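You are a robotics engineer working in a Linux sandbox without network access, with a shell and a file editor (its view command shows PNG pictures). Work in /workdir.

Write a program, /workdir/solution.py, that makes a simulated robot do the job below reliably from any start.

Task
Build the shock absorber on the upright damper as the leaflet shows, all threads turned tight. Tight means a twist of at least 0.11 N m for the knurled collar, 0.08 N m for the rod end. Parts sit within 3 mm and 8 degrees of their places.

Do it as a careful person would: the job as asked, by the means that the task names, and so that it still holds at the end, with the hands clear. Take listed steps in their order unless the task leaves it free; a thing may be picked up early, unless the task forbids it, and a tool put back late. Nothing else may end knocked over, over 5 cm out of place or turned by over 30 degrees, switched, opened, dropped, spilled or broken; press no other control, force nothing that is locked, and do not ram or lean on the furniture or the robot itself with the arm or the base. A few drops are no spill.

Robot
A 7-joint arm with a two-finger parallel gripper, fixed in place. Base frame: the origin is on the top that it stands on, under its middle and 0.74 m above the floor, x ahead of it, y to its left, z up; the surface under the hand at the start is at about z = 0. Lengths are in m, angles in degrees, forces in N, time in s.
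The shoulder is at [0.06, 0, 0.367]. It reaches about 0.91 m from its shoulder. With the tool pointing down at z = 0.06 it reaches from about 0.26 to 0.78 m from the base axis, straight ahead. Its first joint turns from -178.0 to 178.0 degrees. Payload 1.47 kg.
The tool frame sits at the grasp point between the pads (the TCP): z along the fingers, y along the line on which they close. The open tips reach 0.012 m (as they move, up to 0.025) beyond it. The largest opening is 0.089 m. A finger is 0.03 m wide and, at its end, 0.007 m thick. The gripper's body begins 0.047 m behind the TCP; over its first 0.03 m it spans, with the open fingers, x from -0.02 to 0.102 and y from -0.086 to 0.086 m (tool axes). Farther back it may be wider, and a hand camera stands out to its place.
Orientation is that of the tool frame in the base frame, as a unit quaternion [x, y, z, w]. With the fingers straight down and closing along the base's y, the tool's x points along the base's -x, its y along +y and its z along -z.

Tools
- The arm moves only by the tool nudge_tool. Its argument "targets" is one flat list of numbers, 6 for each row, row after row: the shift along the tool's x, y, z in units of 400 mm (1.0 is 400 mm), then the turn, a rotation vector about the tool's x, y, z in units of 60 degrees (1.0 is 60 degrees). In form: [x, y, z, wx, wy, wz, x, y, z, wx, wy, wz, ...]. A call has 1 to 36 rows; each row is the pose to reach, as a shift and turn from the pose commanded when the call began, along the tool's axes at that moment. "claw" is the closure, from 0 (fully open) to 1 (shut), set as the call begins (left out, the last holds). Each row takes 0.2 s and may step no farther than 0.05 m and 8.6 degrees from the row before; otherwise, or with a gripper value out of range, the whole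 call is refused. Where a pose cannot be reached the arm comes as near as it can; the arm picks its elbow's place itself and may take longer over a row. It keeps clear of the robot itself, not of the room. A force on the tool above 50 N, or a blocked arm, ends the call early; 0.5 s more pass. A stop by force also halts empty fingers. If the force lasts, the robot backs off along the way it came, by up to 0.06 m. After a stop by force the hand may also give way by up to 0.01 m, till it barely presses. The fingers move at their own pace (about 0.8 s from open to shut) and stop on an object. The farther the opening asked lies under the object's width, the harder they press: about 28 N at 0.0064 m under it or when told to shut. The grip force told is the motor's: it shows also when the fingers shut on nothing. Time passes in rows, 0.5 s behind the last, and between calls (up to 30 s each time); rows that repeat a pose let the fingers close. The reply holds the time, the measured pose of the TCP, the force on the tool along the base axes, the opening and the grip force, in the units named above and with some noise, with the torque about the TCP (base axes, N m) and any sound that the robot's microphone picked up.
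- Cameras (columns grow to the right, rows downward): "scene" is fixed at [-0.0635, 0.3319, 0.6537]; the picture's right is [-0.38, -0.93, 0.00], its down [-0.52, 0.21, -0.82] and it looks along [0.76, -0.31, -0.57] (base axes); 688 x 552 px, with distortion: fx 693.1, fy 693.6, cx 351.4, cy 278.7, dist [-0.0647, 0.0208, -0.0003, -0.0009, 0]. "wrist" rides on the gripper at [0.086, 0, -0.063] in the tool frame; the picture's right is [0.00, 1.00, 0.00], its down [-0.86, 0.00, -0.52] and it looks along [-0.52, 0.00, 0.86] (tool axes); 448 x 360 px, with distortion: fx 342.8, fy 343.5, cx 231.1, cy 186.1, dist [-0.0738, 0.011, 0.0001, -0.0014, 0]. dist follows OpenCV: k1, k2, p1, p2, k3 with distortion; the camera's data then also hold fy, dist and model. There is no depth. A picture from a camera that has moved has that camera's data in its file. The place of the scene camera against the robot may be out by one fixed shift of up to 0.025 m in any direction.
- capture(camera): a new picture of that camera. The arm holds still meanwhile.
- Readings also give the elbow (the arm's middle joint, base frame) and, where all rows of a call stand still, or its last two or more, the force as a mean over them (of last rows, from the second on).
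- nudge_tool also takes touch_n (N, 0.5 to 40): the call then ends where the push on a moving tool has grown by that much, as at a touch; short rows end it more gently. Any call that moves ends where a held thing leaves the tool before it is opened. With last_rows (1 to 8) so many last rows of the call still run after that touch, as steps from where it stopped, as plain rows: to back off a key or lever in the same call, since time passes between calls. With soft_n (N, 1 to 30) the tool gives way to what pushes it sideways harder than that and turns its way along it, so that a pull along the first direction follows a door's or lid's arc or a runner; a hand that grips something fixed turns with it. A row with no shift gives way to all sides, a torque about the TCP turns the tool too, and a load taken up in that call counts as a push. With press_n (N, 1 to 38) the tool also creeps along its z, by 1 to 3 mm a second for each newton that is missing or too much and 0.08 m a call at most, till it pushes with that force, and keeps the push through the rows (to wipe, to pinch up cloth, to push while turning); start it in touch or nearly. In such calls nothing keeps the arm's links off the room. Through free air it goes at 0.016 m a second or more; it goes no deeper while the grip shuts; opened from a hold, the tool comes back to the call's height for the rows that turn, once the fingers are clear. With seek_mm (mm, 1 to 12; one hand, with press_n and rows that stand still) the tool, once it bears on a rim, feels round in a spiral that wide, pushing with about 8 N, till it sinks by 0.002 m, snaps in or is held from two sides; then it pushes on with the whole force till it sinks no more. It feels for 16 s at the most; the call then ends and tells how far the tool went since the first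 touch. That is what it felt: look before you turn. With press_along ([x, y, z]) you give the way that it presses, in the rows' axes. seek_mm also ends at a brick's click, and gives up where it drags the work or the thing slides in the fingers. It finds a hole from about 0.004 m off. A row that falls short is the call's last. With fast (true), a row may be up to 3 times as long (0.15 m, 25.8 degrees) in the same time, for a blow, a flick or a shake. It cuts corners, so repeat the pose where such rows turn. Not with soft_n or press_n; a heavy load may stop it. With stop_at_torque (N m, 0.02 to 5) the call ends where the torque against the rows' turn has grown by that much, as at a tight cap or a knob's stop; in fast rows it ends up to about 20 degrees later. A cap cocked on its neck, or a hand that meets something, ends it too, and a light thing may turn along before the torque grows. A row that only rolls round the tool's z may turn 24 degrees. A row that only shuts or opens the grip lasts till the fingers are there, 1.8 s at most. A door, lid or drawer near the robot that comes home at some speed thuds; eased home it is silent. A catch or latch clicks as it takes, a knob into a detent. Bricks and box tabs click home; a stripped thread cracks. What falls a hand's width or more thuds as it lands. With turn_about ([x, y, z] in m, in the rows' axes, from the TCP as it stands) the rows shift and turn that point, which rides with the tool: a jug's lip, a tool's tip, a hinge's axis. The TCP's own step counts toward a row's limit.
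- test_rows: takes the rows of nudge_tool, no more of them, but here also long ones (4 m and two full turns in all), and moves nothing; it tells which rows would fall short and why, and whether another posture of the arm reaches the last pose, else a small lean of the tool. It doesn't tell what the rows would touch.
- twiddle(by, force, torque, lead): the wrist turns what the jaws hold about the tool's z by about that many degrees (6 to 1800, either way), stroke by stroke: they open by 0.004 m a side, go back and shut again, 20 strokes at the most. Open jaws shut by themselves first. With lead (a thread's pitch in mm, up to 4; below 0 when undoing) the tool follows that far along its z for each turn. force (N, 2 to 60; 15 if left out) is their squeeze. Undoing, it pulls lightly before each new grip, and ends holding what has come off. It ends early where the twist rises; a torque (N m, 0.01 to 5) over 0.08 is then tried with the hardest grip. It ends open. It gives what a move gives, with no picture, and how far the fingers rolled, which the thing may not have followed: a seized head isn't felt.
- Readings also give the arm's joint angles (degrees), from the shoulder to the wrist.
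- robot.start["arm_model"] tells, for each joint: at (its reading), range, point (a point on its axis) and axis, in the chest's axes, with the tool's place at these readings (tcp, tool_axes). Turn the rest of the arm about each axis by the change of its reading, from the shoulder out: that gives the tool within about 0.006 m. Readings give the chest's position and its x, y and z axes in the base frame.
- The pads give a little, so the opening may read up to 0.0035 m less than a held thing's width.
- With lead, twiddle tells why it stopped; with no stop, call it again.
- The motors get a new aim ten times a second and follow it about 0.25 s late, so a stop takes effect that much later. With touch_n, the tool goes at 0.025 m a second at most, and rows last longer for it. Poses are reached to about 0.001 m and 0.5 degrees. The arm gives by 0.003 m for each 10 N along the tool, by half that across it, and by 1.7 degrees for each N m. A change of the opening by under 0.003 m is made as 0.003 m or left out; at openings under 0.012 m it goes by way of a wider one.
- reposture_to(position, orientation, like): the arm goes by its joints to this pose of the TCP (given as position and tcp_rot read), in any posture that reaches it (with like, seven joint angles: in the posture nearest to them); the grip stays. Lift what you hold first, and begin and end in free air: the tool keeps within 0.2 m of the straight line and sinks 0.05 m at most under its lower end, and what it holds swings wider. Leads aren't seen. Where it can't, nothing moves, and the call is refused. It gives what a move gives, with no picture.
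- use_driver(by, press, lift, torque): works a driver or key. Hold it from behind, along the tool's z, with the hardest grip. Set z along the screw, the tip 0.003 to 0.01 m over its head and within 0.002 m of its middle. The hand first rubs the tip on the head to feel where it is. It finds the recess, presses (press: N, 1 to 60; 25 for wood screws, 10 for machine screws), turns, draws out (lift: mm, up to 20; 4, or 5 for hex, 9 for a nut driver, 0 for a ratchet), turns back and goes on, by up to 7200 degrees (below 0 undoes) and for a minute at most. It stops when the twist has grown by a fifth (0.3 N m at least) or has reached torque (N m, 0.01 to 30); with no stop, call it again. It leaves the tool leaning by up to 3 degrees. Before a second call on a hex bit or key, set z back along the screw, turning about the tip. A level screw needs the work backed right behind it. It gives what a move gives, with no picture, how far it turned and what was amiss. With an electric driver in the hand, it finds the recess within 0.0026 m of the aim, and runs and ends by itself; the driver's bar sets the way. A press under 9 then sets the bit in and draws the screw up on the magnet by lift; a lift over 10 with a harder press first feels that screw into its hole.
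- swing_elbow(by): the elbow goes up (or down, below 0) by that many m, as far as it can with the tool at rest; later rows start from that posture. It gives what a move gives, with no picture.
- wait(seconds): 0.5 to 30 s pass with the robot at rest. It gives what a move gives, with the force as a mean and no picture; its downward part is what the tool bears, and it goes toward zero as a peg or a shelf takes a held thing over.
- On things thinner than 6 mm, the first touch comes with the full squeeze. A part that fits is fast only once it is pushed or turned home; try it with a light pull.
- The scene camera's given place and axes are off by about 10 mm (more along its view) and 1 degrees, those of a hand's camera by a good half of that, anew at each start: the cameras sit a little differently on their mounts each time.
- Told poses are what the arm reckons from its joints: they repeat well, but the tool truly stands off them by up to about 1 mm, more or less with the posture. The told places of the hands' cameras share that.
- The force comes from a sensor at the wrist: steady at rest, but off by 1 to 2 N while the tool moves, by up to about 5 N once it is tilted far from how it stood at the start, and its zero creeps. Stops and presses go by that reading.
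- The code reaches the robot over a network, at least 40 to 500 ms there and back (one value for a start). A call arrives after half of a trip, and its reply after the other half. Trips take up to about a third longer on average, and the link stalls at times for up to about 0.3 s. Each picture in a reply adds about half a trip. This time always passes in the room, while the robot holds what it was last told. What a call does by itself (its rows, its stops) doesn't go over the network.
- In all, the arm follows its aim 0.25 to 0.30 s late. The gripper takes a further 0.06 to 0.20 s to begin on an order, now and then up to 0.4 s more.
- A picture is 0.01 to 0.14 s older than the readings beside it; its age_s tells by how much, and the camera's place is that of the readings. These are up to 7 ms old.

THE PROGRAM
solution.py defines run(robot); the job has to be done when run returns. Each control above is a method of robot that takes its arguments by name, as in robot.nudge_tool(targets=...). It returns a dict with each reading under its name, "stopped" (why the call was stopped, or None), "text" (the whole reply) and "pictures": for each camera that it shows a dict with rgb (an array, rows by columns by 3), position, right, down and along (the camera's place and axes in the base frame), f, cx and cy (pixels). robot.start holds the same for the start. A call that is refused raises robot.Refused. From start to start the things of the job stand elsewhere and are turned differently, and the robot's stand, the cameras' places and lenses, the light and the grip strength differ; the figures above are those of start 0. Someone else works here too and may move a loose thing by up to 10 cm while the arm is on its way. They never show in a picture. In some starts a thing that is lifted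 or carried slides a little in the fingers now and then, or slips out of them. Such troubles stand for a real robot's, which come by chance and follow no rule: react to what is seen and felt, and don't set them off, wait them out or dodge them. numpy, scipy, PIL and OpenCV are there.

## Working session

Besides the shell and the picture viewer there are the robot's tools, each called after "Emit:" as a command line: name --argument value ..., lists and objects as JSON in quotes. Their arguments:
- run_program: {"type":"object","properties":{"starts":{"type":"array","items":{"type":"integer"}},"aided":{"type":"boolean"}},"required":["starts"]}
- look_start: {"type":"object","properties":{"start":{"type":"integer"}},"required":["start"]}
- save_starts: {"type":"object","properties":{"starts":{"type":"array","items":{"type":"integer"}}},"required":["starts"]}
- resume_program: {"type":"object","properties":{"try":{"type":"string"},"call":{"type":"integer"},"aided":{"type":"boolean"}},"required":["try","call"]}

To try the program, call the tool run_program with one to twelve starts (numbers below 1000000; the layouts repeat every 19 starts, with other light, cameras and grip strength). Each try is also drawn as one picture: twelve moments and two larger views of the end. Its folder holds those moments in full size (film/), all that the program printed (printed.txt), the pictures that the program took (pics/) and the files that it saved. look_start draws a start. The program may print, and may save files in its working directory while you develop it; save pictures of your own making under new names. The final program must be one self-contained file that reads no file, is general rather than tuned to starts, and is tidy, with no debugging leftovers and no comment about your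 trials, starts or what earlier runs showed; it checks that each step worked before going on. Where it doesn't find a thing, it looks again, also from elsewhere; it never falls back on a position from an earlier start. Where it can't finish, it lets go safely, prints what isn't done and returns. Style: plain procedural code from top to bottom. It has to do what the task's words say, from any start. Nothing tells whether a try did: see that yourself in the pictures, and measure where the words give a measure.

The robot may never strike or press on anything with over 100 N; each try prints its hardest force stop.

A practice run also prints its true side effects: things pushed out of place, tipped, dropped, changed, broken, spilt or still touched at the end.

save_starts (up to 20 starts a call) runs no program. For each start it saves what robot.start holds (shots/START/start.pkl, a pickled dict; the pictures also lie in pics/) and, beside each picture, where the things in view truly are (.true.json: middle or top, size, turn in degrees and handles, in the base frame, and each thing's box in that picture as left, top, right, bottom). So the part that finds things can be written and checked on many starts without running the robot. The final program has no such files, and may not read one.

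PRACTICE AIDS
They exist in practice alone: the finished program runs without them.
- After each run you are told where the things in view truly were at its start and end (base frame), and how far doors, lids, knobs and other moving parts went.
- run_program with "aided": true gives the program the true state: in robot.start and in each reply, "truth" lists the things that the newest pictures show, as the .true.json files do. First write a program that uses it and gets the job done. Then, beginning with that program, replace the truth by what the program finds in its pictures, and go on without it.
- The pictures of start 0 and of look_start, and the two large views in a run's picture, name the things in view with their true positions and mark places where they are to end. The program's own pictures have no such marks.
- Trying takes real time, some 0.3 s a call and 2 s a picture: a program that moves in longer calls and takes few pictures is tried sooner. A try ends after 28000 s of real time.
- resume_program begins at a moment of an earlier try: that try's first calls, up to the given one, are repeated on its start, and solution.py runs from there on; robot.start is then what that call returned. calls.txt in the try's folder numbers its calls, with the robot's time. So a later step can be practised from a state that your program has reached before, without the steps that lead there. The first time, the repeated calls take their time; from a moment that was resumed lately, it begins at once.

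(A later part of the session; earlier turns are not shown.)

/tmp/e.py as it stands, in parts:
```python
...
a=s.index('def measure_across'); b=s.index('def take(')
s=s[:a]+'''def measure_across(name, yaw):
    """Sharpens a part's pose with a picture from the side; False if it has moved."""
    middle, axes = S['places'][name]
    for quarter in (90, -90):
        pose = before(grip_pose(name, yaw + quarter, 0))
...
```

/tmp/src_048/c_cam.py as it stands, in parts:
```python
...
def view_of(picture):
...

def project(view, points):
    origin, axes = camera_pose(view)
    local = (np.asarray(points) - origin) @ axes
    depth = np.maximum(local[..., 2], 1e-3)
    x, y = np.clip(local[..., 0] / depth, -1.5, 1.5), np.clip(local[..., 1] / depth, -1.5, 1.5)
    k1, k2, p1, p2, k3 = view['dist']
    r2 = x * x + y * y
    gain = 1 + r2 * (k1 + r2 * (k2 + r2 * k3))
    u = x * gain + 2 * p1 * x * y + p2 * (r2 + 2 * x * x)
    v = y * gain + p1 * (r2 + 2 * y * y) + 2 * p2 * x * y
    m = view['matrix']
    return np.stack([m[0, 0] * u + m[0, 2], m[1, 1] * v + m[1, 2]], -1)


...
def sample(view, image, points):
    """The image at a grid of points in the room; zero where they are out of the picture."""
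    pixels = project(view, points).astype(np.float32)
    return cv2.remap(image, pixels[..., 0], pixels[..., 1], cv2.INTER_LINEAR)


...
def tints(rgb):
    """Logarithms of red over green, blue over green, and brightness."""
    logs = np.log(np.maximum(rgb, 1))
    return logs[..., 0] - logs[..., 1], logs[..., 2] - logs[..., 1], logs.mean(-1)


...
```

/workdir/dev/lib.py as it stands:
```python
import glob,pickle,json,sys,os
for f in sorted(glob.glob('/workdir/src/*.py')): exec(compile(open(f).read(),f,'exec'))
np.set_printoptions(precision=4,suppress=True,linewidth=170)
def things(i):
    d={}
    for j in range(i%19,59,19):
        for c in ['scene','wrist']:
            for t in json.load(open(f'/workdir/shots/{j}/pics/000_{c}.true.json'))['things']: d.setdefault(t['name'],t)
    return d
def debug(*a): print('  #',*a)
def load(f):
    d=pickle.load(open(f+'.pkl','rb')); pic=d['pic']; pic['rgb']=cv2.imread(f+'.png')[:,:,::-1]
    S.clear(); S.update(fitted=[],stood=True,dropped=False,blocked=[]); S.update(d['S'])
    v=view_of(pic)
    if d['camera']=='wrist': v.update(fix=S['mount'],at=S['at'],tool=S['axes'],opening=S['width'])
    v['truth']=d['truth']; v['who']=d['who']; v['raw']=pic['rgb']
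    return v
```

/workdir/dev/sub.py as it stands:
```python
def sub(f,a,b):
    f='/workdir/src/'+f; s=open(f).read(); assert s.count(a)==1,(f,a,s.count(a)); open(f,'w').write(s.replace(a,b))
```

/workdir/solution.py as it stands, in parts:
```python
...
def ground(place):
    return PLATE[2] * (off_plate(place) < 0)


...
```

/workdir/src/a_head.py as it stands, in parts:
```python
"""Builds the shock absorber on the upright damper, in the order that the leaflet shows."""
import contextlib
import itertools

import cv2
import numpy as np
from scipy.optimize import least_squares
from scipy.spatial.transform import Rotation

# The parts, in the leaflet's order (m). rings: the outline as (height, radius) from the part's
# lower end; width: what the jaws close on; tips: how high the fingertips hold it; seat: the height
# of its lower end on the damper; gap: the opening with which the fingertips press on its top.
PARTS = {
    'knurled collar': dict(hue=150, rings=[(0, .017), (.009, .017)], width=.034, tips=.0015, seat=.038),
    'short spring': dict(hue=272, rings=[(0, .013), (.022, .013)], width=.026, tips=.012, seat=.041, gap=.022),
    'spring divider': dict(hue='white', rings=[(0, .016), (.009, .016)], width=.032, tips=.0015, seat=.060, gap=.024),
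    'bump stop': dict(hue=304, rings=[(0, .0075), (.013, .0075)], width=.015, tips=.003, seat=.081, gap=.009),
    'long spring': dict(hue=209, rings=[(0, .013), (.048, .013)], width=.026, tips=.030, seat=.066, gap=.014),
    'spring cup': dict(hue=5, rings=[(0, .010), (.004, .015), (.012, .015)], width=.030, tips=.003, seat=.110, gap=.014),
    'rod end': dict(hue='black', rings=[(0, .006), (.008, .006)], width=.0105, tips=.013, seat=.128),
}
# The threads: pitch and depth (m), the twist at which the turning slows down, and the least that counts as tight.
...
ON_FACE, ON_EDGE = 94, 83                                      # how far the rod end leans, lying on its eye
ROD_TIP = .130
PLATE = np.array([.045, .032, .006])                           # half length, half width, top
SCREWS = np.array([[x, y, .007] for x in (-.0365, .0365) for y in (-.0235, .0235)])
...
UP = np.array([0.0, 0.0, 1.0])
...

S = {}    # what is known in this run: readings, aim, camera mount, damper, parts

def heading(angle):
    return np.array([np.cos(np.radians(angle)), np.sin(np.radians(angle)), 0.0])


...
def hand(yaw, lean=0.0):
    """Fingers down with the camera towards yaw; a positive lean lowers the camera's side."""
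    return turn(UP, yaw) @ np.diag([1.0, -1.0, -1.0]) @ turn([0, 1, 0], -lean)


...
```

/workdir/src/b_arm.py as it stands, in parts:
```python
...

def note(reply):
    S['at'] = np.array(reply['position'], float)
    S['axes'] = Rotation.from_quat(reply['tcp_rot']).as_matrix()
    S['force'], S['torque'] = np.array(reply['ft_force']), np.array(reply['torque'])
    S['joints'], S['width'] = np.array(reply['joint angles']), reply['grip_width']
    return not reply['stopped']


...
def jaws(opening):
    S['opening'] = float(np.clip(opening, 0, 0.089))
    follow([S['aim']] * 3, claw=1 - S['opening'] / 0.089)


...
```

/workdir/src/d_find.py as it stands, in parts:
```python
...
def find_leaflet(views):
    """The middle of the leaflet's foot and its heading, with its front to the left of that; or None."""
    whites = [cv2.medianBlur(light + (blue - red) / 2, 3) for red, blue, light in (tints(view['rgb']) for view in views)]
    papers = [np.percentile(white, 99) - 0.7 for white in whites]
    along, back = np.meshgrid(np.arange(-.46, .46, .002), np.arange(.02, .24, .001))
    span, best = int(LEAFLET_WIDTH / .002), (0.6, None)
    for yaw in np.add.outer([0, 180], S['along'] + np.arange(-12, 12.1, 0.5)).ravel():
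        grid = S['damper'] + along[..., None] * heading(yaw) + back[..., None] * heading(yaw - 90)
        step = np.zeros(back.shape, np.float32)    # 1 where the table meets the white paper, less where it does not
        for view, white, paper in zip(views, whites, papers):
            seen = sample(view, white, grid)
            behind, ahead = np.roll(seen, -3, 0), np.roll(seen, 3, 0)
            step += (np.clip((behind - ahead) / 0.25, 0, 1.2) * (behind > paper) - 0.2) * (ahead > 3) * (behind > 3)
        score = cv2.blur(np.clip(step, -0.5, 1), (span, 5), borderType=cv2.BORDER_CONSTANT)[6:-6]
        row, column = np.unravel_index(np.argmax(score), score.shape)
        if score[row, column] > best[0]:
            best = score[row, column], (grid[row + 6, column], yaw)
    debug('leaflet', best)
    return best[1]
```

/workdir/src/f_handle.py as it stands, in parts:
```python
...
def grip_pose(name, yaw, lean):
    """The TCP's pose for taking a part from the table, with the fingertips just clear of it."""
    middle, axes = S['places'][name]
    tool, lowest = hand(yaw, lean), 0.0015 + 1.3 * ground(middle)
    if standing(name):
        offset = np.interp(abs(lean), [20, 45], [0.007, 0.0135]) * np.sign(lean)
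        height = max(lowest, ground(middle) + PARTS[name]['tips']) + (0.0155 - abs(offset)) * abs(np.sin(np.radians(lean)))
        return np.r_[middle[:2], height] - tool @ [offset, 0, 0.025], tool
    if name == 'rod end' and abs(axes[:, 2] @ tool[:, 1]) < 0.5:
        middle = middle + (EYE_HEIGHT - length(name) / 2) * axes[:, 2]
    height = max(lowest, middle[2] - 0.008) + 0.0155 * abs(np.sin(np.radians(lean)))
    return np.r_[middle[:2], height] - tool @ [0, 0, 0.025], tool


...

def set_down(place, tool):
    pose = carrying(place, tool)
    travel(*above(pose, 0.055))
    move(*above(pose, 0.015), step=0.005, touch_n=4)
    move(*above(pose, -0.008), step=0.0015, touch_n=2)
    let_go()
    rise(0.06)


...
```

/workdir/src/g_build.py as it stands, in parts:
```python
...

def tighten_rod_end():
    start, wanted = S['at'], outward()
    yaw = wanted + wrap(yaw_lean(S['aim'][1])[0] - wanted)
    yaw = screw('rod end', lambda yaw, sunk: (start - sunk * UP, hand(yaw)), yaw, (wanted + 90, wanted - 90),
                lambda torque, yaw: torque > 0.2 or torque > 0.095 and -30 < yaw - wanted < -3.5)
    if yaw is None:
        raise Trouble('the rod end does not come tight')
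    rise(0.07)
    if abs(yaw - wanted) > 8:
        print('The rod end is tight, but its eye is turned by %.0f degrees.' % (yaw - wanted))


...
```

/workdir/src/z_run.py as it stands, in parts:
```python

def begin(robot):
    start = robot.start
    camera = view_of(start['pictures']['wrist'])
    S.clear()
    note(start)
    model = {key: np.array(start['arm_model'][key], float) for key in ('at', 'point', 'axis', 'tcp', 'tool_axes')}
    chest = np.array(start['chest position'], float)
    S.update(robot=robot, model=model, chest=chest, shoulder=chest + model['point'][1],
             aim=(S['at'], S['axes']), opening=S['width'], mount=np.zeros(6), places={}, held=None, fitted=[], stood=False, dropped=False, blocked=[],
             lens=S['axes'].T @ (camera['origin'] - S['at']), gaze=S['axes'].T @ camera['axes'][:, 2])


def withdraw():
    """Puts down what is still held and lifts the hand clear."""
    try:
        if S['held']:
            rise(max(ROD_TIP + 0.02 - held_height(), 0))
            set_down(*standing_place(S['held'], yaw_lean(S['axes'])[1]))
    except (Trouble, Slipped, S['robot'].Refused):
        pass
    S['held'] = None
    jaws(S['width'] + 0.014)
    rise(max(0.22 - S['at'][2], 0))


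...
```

Emit:
run_program --starts '[1021,1026,1027,1028,1029,1030,1031,1032,1033,1034,1035,1036]' --aided true

```text
start 1021: the program ran to its end; ended at 943 s after 384 calls; force stops 0; side effects: none; picture: runs/057_start1021/film.png
truly, at the start (base frame, m): short spring middle [0.364, -0.353, 0.011], turned 107.0 degrees; spring divider middle [0.214, -0.226, 0.005], turned -49.0 degrees; bump stop middle [0.294, -0.168, 0.007], turned -19.0 degrees; long spring middle [0.376, -0.241, 0.024], turned 147.0 degrees; spring cup middle [0.298, -0.329, 0.006], turned 96.0 degrees; knurled collar middle [0.337, -0.117, 0.005], turned 22.0 degrees; rod end middle [0.479, -0.254, 0.006], turned -147.0 degrees; leaflet middle [0.176, -0.41, 0.133], turned 134.0 degrees
truly, at the end (base frame, m): short spring middle [0.314, -0.273, 0.052], turned 116.0 degrees; spring divider middle [0.314, -0.272, 0.065], turned -36.0 degrees; bump stop middle [0.315, -0.272, 0.088], turned -26.0 degrees; long spring middle [0.314, -0.272, 0.09], turned 113.0 degrees; spring cup middle [0.314, -0.273, 0.116], turned 89.0 degrees; knurled collar middle [0.315, -0.272, 0.037], turned -1.0 degrees; rod end middle [0.315, -0.272, 0.138], turned -45.0 degrees; leaflet middle [0.176, -0.41, 0.133], turned 134.0 degrees
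The shock absorber is built.

start 1026: the program ran to its end; ended at 814 s after 415 calls; force stops 0; side effects: none; picture: runs/057_start1026/film.png
truly, at the start (base frame, m): short spring middle [0.599, -0.086, 0.011], turned 87.0 degrees; spring divider middle [0.511, 0.08, 0.005], turned -142.0 degrees; bump stop middle [0.387, 0.057, 0.007], turned 68.0 degrees; long spring middle [0.672, 0.147, 0.024], turned 160.0 degrees; spring cup middle [0.676, 0.072, 0.006], turned 105.0 degrees; knurled collar middle [0.582, 0.12, 0.005], turned -11.0 degrees; rod end middle [0.456, 0.036, 0.006], turned -103.0 degrees
truly, at the end (base frame, m): short spring middle [0.565, -0.02, 0.052], turned 9.0 degrees; spring divider middle [0.565, -0.02, 0.065], turned 111.0 degrees; bump stop middle [0.565, -0.02, 0.088], turned 61.0 degrees; long spring middle [0.565, -0.02, 0.09], turned 147.0 degrees; spring cup middle [0.565, -0.02, 0.116], turned 99.0 degrees; knurled collar middle [0.565, -0.02, 0.037], turned -16.0 degrees; rod end middle [0.565, -0.02, 0.138], turned 0.0 degrees; leaflet middle [0.531, -0.219, 0.133], turned -180.0 degrees
The shock absorber is built.

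start 1027: the program ran to its end; ended at 833 s after 380 calls; force stops 0; side effects: none; picture: runs/057_start1027/film.png
truly, at the start (base frame, m): short spring middle [0.351, 0.485, 0.011], turned 167.0 degrees; spring divider middle [0.335, 0.292, 0.005], turned -108.0 degrees; bump stop middle [0.418, 0.459, 0.007], turned -56.0 degrees; long spring middle [0.323, 0.416, 0.024], turned 158.0 degrees; spring cup middle [0.289, 0.508, 0.006], turned -48.0 degrees; knurled collar middle [0.528, 0.557, 0.005], turned -14.0 degrees; rod end middle [0.475, 0.483, 0.006], turned 24.0 degrees
truly, at the end (base frame, m): short spring middle [0.413, 0.385, 0.052], turned 148.0 degrees; spring divider middle [0.414, 0.385, 0.065], turned -81.0 degrees; bump stop middle [0.414, 0.386, 0.088], turned -105.0 degrees; long spring middle [0.414, 0.385, 0.09], turned 154.0 degrees; spring cup middle [0.414, 0.385, 0.116], turned -68.0 degrees; knurled collar middle [0.414, 0.385, 0.037], turned -20.0 degrees; rod end middle [0.414, 0.385, 0.138], turned 45.0 degrees; leaflet middle [0.542, 0.232, 0.133], turned -135.0 degrees
The shock absorber is built.

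start 1028: the program ran to its end; ended at 860 s after 449 calls; force stops 0; side effects: none; picture: runs/057_start1028/film.png
truly, at the start (base frame, m): short spring middle [0.571, 0.017, 0.011], turned 80.0 degrees; spring divider middle [0.493, 0.07, 0.005], turned 119.0 degrees; bump stop middle [0.232, 0.126, 0.007], turned -116.0 degrees; long spring middle [0.309, 0.094, 0.024], turned -126.0 degrees; spring cup middle [0.736, 0.02, 0.006], turned -125.0 degrees; knurled collar middle [0.297, -0.068, 0.005], turned 161.0 degrees; rod end middle [0.468, -0.083, 0.006], turned 129.0 degrees; leaflet middle [0.395, -0.224, 0.133], turned -180.0 degrees
truly, at the end (base frame, m): short spring middle [0.415, -0.02, 0.052], turned 103.0 degrees; spring divider middle [0.415, -0.02, 0.065], turned 103.0 degrees; bump stop middle [0.415, -0.019, 0.088], turned -156.0 degrees; long spring middle [0.415, -0.02, 0.09], turned -150.0 degrees; spring cup middle [0.415, -0.02, 0.116], turned -130.0 degrees; knurled collar middle [0.415, -0.02, 0.037], turned 174.0 degrees; rod end middle [0.415, -0.02, 0.138], turned -180.0 degrees; leaflet middle [0.395, -0.224, 0.133], turned -180.0 degrees
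The shock absorber is built.

start 1029: the program ran to its end; ended at 738 s after 347 calls; force stops 0; side effects: none; picture: runs/057_start1029/film.png
truly, at the start (base frame, m): short spring middle [0.413, 0.375, 0.011], turned 116.0 degrees; spring divider middle [0.302, 0.055, 0.005], turned -100.0 degrees; bump stop middle [0.571, 0.379, 0.007], turned -56.0 degrees; long spring middle [0.481, 0.306, 0.024], turned 85.0 degrees; spring cup middle [0.326, 0.265, 0.006], turned 80.0 degrees; knurled collar middle [0.384, 0.162, 0.005], turned -24.0 degrees; rod end middle [0.296, 0.196, 0.006], turned -121.0 degrees; leaflet middle [0.544, 0.086, 0.133], turned -135.0 degrees
truly, at the end (base frame, m): short spring middle [0.414, 0.244, 0.052], turned 119.0 degrees; spring divider middle [0.414, 0.244, 0.065], turned -67.0 degrees; bump stop middle [0.414, 0.244, 0.088], turned -49.0 degrees; long spring middle [0.414, 0.244, 0.09], turned 93.0 degrees; spring cup middle [0.414, 0.244, 0.116], turned 80.0 degrees; knurled collar middle [0.414, 0.244, 0.037], turned -16.0 degrees; rod end middle [0.414, 0.244, 0.138], turned 44.0 degrees; leaflet middle [0.544, 0.086, 0.133], turned -135.0 degrees
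The shock absorber is built.

start 1030: the program ran to its end; ended at 804 s after 388 calls; force stops 0; side effects: none; picture: runs/057_start1030/film.png
truly, at the start (base frame, m): short spring middle [0.293, -0.343, 0.011], turned -76.0 degrees; spring divider middle [0.137, -0.196, 0.005], turned 22.0 degrees; bump stop middle [0.3, -0.219, 0.007], turned 43.0 degrees; long spring middle [0.35, -0.197, 0.024], turned 136.0 degrees; spring cup middle [0.202, -0.159, 0.006], turned 147.0 degrees; knurled collar middle [0.227, -0.078, 0.005], turned 98.0 degrees; rod end middle [0.432, -0.199, 0.006], turned -32.0 degrees
truly, at the end (base frame, m): short spring middle [0.244, -0.272, 0.052], turned -59.0 degrees; spring divider middle [0.244, -0.272, 0.065], turned 46.0 degrees; bump stop middle [0.244, -0.272, 0.088], turned -8.0 degrees; long spring middle [0.244, -0.272, 0.09], turned 126.0 degrees; spring cup middle [0.244, -0.272, 0.116], turned 141.0 degrees; knurled collar middle [0.244, -0.272, 0.037], turned 81.0 degrees; rod end middle [0.244, -0.272, 0.138], turned -43.0 degrees; leaflet middle [0.159, -0.445, 0.133], turned 138.0 degrees
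The shock absorber is built.

start 1031: the program ran to its end; ended at 815 s after 372 calls; force stops 0; side effects: none; picture: runs/057_start1031/film.png
truly, at the start (base frame, m): short spring middle [0.514, -0.245, 0.011], turned 143.0 degrees; spring divider middle [0.279, -0.193, 0.005], turned -124.0 degrees; bump stop middle [0.458, -0.415, 0.007], turned -55.0 degrees; long spring middle [0.451, -0.347, 0.024], turned -39.0 degrees; spring cup middle [0.497, -0.522, 0.006], turned 110.0 degrees; knurled collar middle [0.589, -0.356, 0.005], turned -142.0 degrees; rod end middle [0.464, -0.09, 0.006], turned 122.0 degrees
truly, at the end (base frame, m): short spring middle [0.385, -0.272, 0.052], turned 121.0 degrees; spring divider middle [0.385, -0.272, 0.065], turned -107.0 degrees; bump stop middle [0.386, -0.273, 0.088], turned -54.0 degrees; long spring middle [0.385, -0.272, 0.09], turned -42.0 degrees; spring cup middle [0.385, -0.272, 0.116], turned 116.0 degrees; knurled collar middle [0.385, -0.272, 0.037], turned -147.0 degrees; rod end middle [0.385, -0.272, 0.138], turned 135.0 degrees; leaflet middle [0.227, -0.402, 0.133], turned 135.0 degrees
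The shock absorber is built.

start 1032: the program ran to its end; ended at 896 s after 387 calls; force stops 0; side effects: none; picture: runs/057_start1032/film.png
truly, at the start (base frame, m): short spring middle [0.262, 0.502, 0.011], turned -75.0 degrees; spring divider middle [0.159, 0.201, 0.005], turned 81.0 degrees; bump stop middle [0.438, 0.362, 0.007], turned -123.0 degrees; long spring middle [0.328, 0.453, 0.024], turned -171.0 degrees; spring cup middle [0.432, 0.538, 0.006], turned 42.0 degrees; knurled collar middle [0.186, 0.4, 0.005], turned 27.0 degrees; rod end middle [0.252, 0.267, 0.006], turned -104.0 degrees; leaflet middle [0.499, 0.216, 0.133], turned -137.0 degrees
truly, at the end (base frame, m): short spring middle [0.343, 0.315, 0.052], turned -94.0 degrees; spring divider middle [0.343, 0.315, 0.065], turned 114.0 degrees; bump stop middle [0.343, 0.315, 0.088], turned -116.0 degrees; long spring middle [0.343, 0.315, 0.09], turned 180.0 degrees; spring cup middle [0.343, 0.315, 0.116], turned 31.0 degrees; knurled collar middle [0.343, 0.315, 0.037], turned 1.0 degrees; rod end middle [0.343, 0.315, 0.138], turned 45.0 degrees; leaflet middle [0.499, 0.216, 0.133], turned -137.0 degrees
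The shock absorber is built.

start 1033: the program ran to its end; ended at 760 s after 360 calls; force stops 0; side effects: none; picture: runs/057_start1033/film.png
truly, at the start (base frame, m): short spring middle [0.318, 0.342, 0.011], turned 7.0 degrees; spring divider middle [0.315, 0.428, 0.005], turned 163.0 degrees; bump stop middle [0.427, 0.582, 0.007], turned -169.0 degrees; long spring middle [0.395, 0.55, 0.024], turned -111.0 degrees; spring cup middle [0.475, 0.477, 0.006], turned -2.0 degrees; knurled collar middle [0.385, 0.464, 0.005], turned 47.0 degrees; rod end middle [0.455, 0.533, 0.006], turned 93.0 degrees
truly, at the end (base frame, m): short spring middle [0.414, 0.385, 0.052], turned 2.0 degrees; spring divider middle [0.414, 0.385, 0.065], turned 151.0 degrees; bump stop middle [0.414, 0.385, 0.088], turned -159.0 degrees; long spring middle [0.414, 0.385, 0.09], turned -119.0 degrees; spring cup middle [0.414, 0.385, 0.116], turned -26.0 degrees; knurled collar middle [0.414, 0.385, 0.037], turned 34.0 degrees; rod end middle [0.414, 0.385, 0.138], turned 45.0 degrees; leaflet middle [0.494, 0.247, 0.133], turned -140.0 degrees
The shock absorber is built.

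start 1034: the program ran to its end; ended at 788 s after 358 calls; force stops 0; side effects: none; picture: runs/057_start1034/film.png
truly, at the start (base frame, m): short spring middle [0.285, -0.197, 0.011], turned -156.0 degrees; spring divider middle [0.321, -0.112, 0.005], turned 16.0 degrees; bump stop middle [0.557, -0.506, 0.007], turned 86.0 degrees; long spring middle [0.483, -0.398, 0.024], turned 119.0 degrees; spring cup middle [0.447, -0.325, 0.006], turned -12.0 degrees; knurled collar middle [0.533, -0.294, 0.005], turned -53.0 degrees; rod end middle [0.401, -0.164, 0.006], turned 22.0 degrees; leaflet middle [0.172, -0.368, 0.133], turned 137.0 degrees
truly, at the end (base frame, m): short spring middle [0.35, -0.307, 0.052], turned -172.0 degrees; spring divider middle [0.35, -0.307, 0.065], turned -2.0 degrees; bump stop middle [0.35, -0.308, 0.088], turned 87.0 degrees; long spring middle [0.35, -0.307, 0.09], turned 119.0 degrees; spring cup middle [0.35, -0.308, 0.116], turned -16.0 degrees; knurled collar middle [0.35, -0.308, 0.037], turned -60.0 degrees; rod end middle [0.35, -0.308, 0.138], turned -44.0 degrees; leaflet middle [0.172, -0.368, 0.133], turned 137.0 degrees
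The shock absorber is built.

start 1035: the program ran to its end; ended at 783 s after 369 calls; force stops 0; side effects: none; picture: runs/057_start1035/film.png
truly, at the start (base frame, m): short spring middle [0.537, 0.54, 0.011], turned 61.0 degrees; spring divider middle [0.286, 0.506, 0.005], turned -109.0 degrees; bump stop middle [0.355, 0.556, 0.007], turned 131.0 degrees; long spring middle [0.328, 0.292, 0.024], turned -68.0 degrees; spring cup middle [0.25, 0.345, 0.006], turned -74.0 degrees; knurled collar middle [0.513, 0.447, 0.005], turned 156.0 degrees; rod end middle [0.443, 0.502, 0.006], turned 120.0 degrees; leaflet middle [0.544, 0.227, 0.133], turned -135.0 degrees
truly, at the end (base frame, m): short spring middle [0.414, 0.386, 0.052], turned 62.0 degrees; spring divider middle [0.414, 0.386, 0.065], turned -128.0 degrees; bump stop middle [0.414, 0.386, 0.088], turned 114.0 degrees; long spring middle [0.414, 0.385, 0.09], turned -90.0 degrees; spring cup middle [0.414, 0.385, 0.116], turned -90.0 degrees; knurled collar middle [0.414, 0.385, 0.037], turned 153.0 degrees; rod end middle [0.414, 0.385, 0.138], turned 45.0 degrees; leaflet middle [0.544, 0.227, 0.133], turned -135.0 degrees
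The shock absorber is built.

start 1036: the program ran to its end; ended at 963 s after 395 calls; force stops 0; side effects: none; picture: runs/057_start1036/film.png
truly, at the start (base frame, m): short spring middle [0.791, -0.077, 0.011], turned 163.0 degrees; spring divider middle [0.419, 0.042, 0.005], turned -120.0 degrees; bump stop middle [0.402, -0.027, 0.007], turned 149.0 degrees; long spring middle [0.614, 0.03, 0.024], turned -128.0 degrees; spring cup middle [0.693, -0.04, 0.006], turned 44.0 degrees; knurled collar middle [0.483, 0.058, 0.005], turned -22.0 degrees; rod end middle [0.728, 0.082, 0.006], turned 12.0 degrees; leaflet middle [0.51, -0.219, 0.133], turned 180.0 degrees
truly, at the end (base frame, m): short spring middle [0.515, -0.02, 0.052], turned 164.0 degrees; spring divider middle [0.515, -0.02, 0.065], turned -136.0 degrees; bump stop middle [0.515, -0.02, 0.088], turned 172.0 degrees; long spring middle [0.515, -0.02, 0.09], turned -131.0 degrees; spring cup middle [0.515, -0.02, 0.116], turned 47.0 degrees; knurled collar middle [0.515, -0.02, 0.037], turned -73.0 degrees; rod end middle [0.515, -0.02, 0.138], turned -180.0 degrees; leaflet middle [0.51, -0.219, 0.133], turned 180.0 degrees
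The shock absorber is built.
```

```bash
cd /workdir; python dev/sum.py runs/057_* | grep -v "^    knr" | sed -E 's/ \| (shg|spr|bup|log|spp) -?0\.[0-9]//g; s/\| ! across[^|]*//' | cut -c1-420
```

```text
== 057_start1021 c384 t942 The shock absorber is built.
    C 0.378 1454.992 -31.492 | SLIDE@026 [-1.  -0.7  0.9] tilt 0 | R 0.479 2146.704 -3.417
== 057_start1026 c415 t814 The shock absorber is built.
    C 0.221 1457.314 87.685 | ! slide rod end -0.8 | R 0.360 2145.977 -2.769
== 057_start1027 c380 t833 The shock absorber is built.
    C 0.374 1444.889 -20.389 | R 0.319 2145.708 -2.403
== 057_start1028 c449 t860 The shock absorber is built.
    C 0.283 1446.403 -20.903 | SLIDE@027 [-0.5 -0.5  0.5] tilt 12 | ! slide spring divider 1.4 | R 0.279 2145.107 -1.843
== 057_start1029 c347 t738 The shock absorber is built.
    C 0.328 1442.000 -16.500 | R 0.339 2145.793 -2.627
== 057_start1030 c388 t804 The shock absorber is built.
    C 0.407 1439.168 -12.168 | R 0.389 2145.981 -2.753
== 057_start1031 c372 t815 The shock absorber is built.
    C 0.303 1453.744 -28.744 | R 0.399 2145.959 -3.219
== 057_start1032 c387 t896 The shock absorber is built.
    SLIDE@016 [-0.6 -1.4  0.2] tilt 1 | C 0.298 1451.873 -28.373 | SLIDE@031 [-0.2  0.7 -2.5] tilt 0 | ! slide long spring -2.6 | R 0.439 2146.206 -3.348
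== 057_start1033 c360 t760 The shock absorber is built.
    C 0.370 1454.245 90.743 | R 0.390 2146.547 -3.495
== 057_start1034 c358 t788 The shock absorber is built.
    C 0.240 1440.446 -14.946 | R 0.480 2146.986 -3.847
== 057_start1035 c369 t783 The shock absorber is built.
    C 0.323 1451.736 -27.236 | SLIDE@042 [-0.2 -0.8  2.2] tilt 0 | ! slide rod end 2.6 | R 0.449 2146.686 -3.624
== 057_start1036 c395 t963 The shock absorber is built.
    C 0.342 1454.504 -30.004 | SLIDE@036 [ 1.5  0.  -0.4] tilt 0 | R 0.319 2145.620 -2.460
```

View /workdir/runs/057_start1036/film.png

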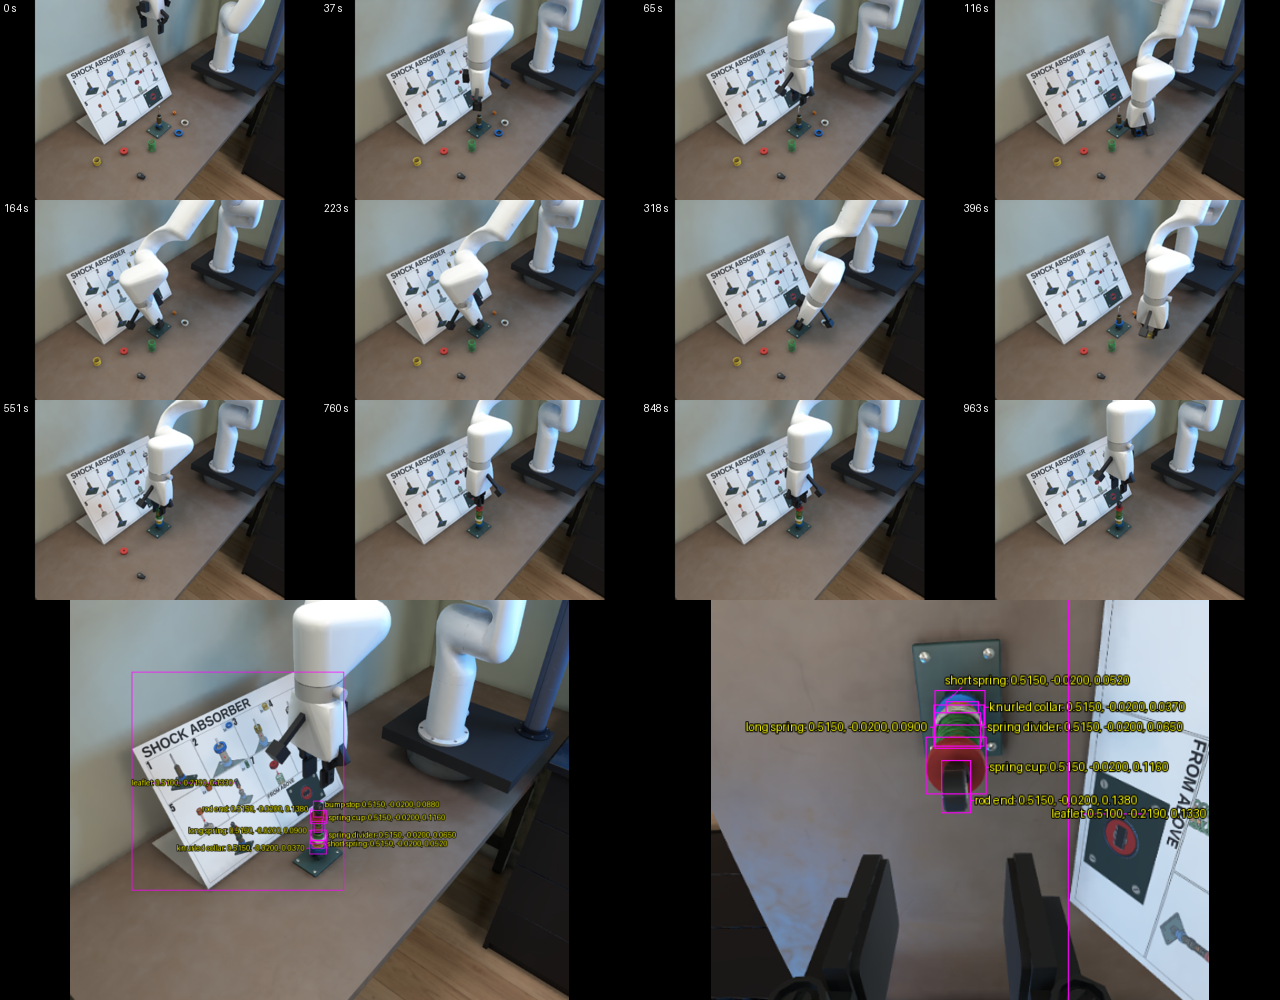

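View /workdir/start0/pics/000_scene.png

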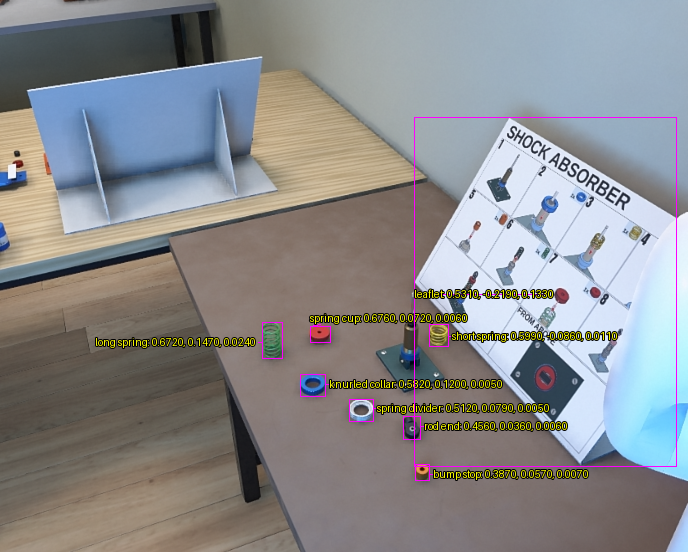

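```bash
cd /workdir; cat > dev/t32.py <<'E'
exec(open('dev/lib.py').read())
ims=[]
for i in range(19):
    t=None
    for d in sorted(glob.glob('runs/0[45]*_start*')):
        if int(d.split('start')[1])%19==i and os.path.exists(d+'/013.pkl') and 'survey' in pickle.load(open(d+'/012.pkl','rb'))['who']: run=d
    fs=sorted(glob.glob(run+'/*.pkl')); load(fs[-1][:-4]); foot,yaw=S['leaflet']; mount=S['mount']
    V=[load(f[:-4]) for f in fs[:16]]; V=[dict(v,fix=mount) for v in V]
    s=pickle.load(open(f'shots/{i}/start.pkl','rb')); V.append(view_of(s['pictures']['scene']))
    u,w=np.meshgrid(np.linspace(.21,-.21,378),np.linspace(.32,0,288))
    up=np.cos(np.radians(55))*heading(yaw-90)+np.sin(np.radians(55))*UP
    grid=foot+u[...,None]*heading(yaw)*-1+w[...,None]*up
    im=sample(V[-1],V[-1]['rgb'],grid)
    ims.append(np.clip(im,0,255).astype(np.uint8)[:,::-1,::-1][:,::-1])
ims.append(ims[0]*0)
cv2.imwrite('/tmp/m.png',np.vstack([np.hstack(ims[k:k+5]) for k in range(0,20,5)]))
E
python dev/t32.py
```

```text
(no output)
```

View /tmp/m.png

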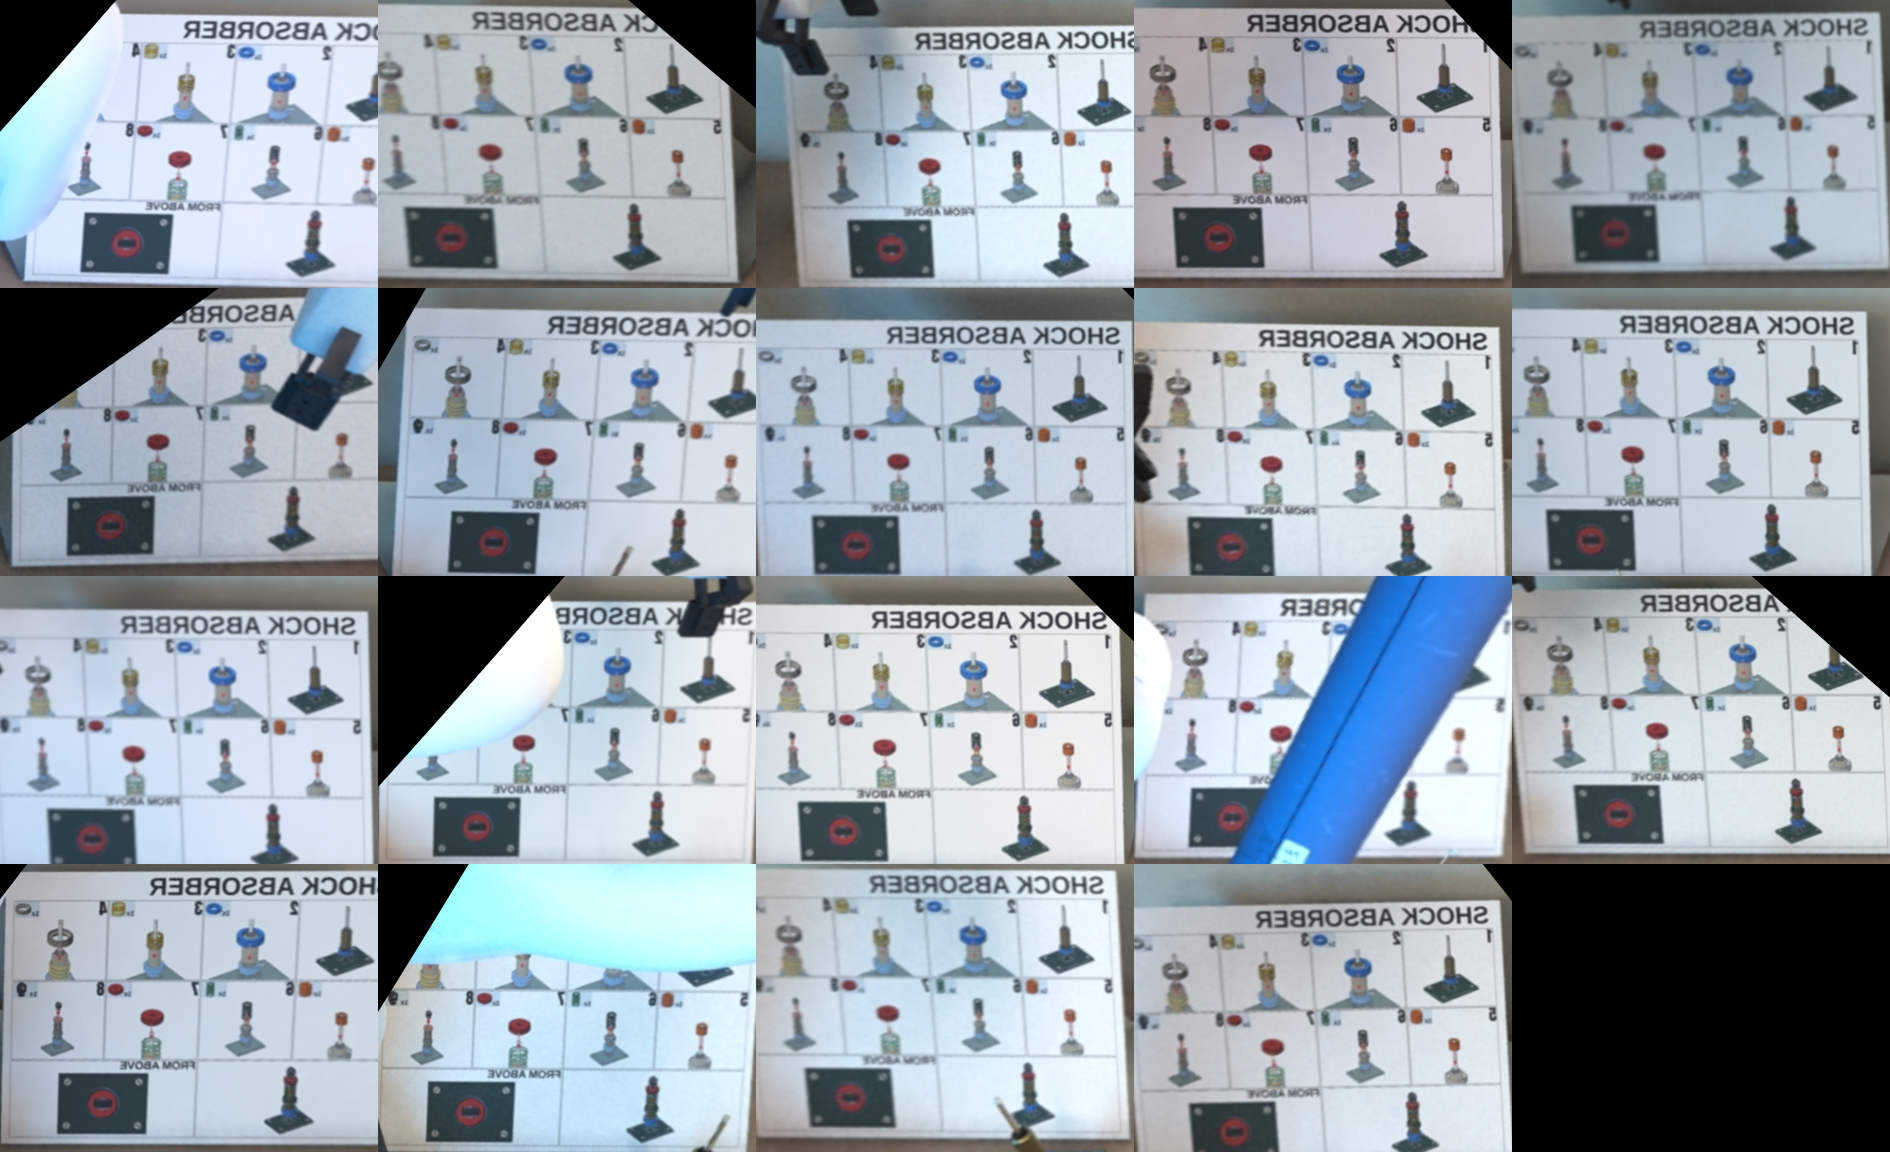

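```bash
cd /workdir; cp solution.py w/solution_dev057.py; sh dev/build.sh final; cp solution.py /tmp/final.py; sh dev/build.sh; python -m pyflakes /tmp/final.py 2>&1 | head; awk 'length>120{print FILENAME": "FNR": "length}' /tmp/final.py; python - <<'E'
import ast,re
s=open('/tmp/final.py').read(); t=ast.parse(s)
for n in t.body:
    names=[n.name] if isinstance(n,(ast.FunctionDef,ast.ClassDef)) else [x.id for tt in getattr(n,'targets',[]) for x in ast.walk(tt) if isinstance(x,ast.Name)]
    for k in names:
        if len(re.findall(r'\b'+k+r'\b',s))<2: print('unused',k)
    if isinstance(n,ast.FunctionDef):
        st={x.id for x in ast.walk(n) if isinstance(x,ast.Name) and isinstance(x.ctx,ast.Store)}|{a.arg for a in n.args.args}; ld={x.id for x in ast.walk(n) if isinstance(x,ast.Name) and isinstance(x.ctx,ast.Load)}
        if st-ld-{'_'}: print(n.name,'unused locals',st-ld-{'_'})
        if not ast.get_docstring(n) and len(n.body)>3: print('  nodoc',n.name)
print(len(s.splitlines()), 'debug' in s)
E
cat dev/build.sh
```

```text
python3.13: No module named pyflakes
/tmp/final.py: 19: 121
/tmp/final.py: 537: 121
/tmp/final.py: 855: 123
/tmp/final.py: 1311: 150
  nodoc note
  nodoc project
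  nodoc set_down
  nodoc tighten_rod_end
  nodoc begin
1339 False
cd /workdir
if [ "$1" = final ]; then cat src/*.py | grep -v '^ *debug(' > solution.py; else cat src/*.py dev/wrap.py > solution.py; fi
python -m py_compile solution.py
```

```bash
cd /workdir; cat > /tmp/e.py <<'E'
exec(open('dev/sub.py').read())
sub('a_head.py','''"""Builds the shock absorber on the upright damper, in the order that the leaflet shows."""
''','''"""Builds the shock absorber on the upright damper, in the order that the leaflet shows.

The damper is found with the cameras and then felt with the jaws. Each part is measured just before
it is taken, stood up if it lies, fed down the rod by touch and pressed home. The knurled collar and
the rod end are turned till the wrist's sensor shows them to be tight.
"""
''')
sub('a_head.py',"""tips=.030, seat=.066, gap=.014),
    'spring cup': dict(hue=5, rings=[(0, .010), (.004, .015), (.012, .015)], width=.030, tips=.003, seat=.110, gap=.014),
""","""tips=.030, seat=.066, gap=.014),
    'spring cup': dict(hue=5, rings=[(0, .010), (.004, .015), (.012, .015)], width=.030, tips=.003, seat=.110,
                       gap=.014),
""")
sub('a_head.py','''# The parts, in the leaflet's order (m). rings: the outline as (height, radius) from the part's
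# lower end; width: what the jaws close on; tips: how high the fingertips hold it; seat: the height
# of its lower end on the damper; gap: the opening with which the fingertips press on its top.
''','''# The parts, in the leaflet's order (m). hue: the direction of its tint against the table's; rings: its
# outline as (height, radius) from its lower end; width: what the jaws close on; tips: how high the
# fingertips hold it; seat: the height of its lower end on the damper, before any turning; gap: the
# opening with which the fingertips press on its top.
''')
sub('a_head.py','''ROD_TIP = .130
''','''ROD_TIP = .130                                                 # the height of the damper's rod
''')
sub('a_head.py',"S = {}    # what is known in this run: readings, aim, camera mount, damper, parts","S = {}    # what is known so far: readings, aim, camera mount, damper, leaflet, parts")
sub('d_find.py',"""    whites = [cv2.medianBlur(light + (blue - red) / 2, 3) for red, blue, light in (tints(view['rgb']) for view in views)]
""","""    colours = [tints(view['rgb']) for view in views]
    whites = [cv2.medianBlur(light + (blue - red) / 2, 3) for red, blue, light in colours]
""")
sub('f_handle.py',"""        height = max(lowest, ground(middle) + PARTS[name]['tips']) + (0.0155 - abs(offset)) * abs(np.sin(np.radians(lean)))
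""","""        height = max(lowest, ground(middle) + PARTS[name]['tips']) + (0.0155 - abs(offset)) * slant
""")
sub('f_handle.py',"""    tool, lowest = hand(yaw, lean), 0.0015 + 1.3 * ground(middle)
""","""    tool, lowest, slant = hand(yaw, lean), 0.0015 + 1.3 * ground(middle), abs(np.sin(np.radians(lean)))
""")
sub('f_handle.py',"0.0155 * abs(np.sin(np.radians(lean)))","0.0155 * slant")
sub('f_handle.py',"""def set_down(place, tool):
""",'''def set_down(place, tool):
    """Lowers the held part at a place till it touches the table, and lets it go."""
''')
sub('g_build.py',"""def tighten_rod_end():
""",'''def tighten_rod_end():
    """Turns the gripped rod end till it is tight, which leaves its eye along the plate."""
''')
sub('b_arm.py',"""def note(reply):
""",'''def note(reply):
    """Keeps the readings of a reply; False if its call was stopped."""
''')
sub('c_cam.py',"""def project(view, points):
""",'''def project(view, points):
    """The pixels at which points in the room appear."""
''')
s=open('src/z_run.py').read()
b=s.index('def withdraw')
s='''

def begin(robot):
    """Sets up what is known from the first readings."""
    start = robot.start
    camera = view_of(start['pictures']['wrist'])
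    S.clear()
    note(start)
    model = {key: np.array(start['arm_model'][key], float) for key in ('at', 'point', 'axis', 'tcp', 'tool_axes')}
    chest = np.array(start['chest position'], float)
    S.update(robot=robot, model=model, chest=chest, shoulder=chest + model['point'][1],
             aim=(S['at'], S['axes']), opening=S['width'], held=None, fitted=[],
             lens=S['axes'].T @ (camera['origin'] - S['at']), gaze=S['axes'].T @ camera['axes'][:, 2],
             mount=np.zeros(6),    # the shift and turn of the hand's camera against its told place
             places={},            # the poses of the loose parts
             blocked=[],           # grips at which the fingers met something
             stood=False,          # the rod end has been stood up
             dropped=False)        # a part has slipped out, and may lie anywhere and any way up


'''+s[b:]
open('src/z_run.py','w').write(s)
E
python /tmp/e.py; sh dev/build.sh final; awk 'length>120{print FILENAME": "FNR": "length}' solution.py; sh dev/build.sh
```

```text
(no output)
```

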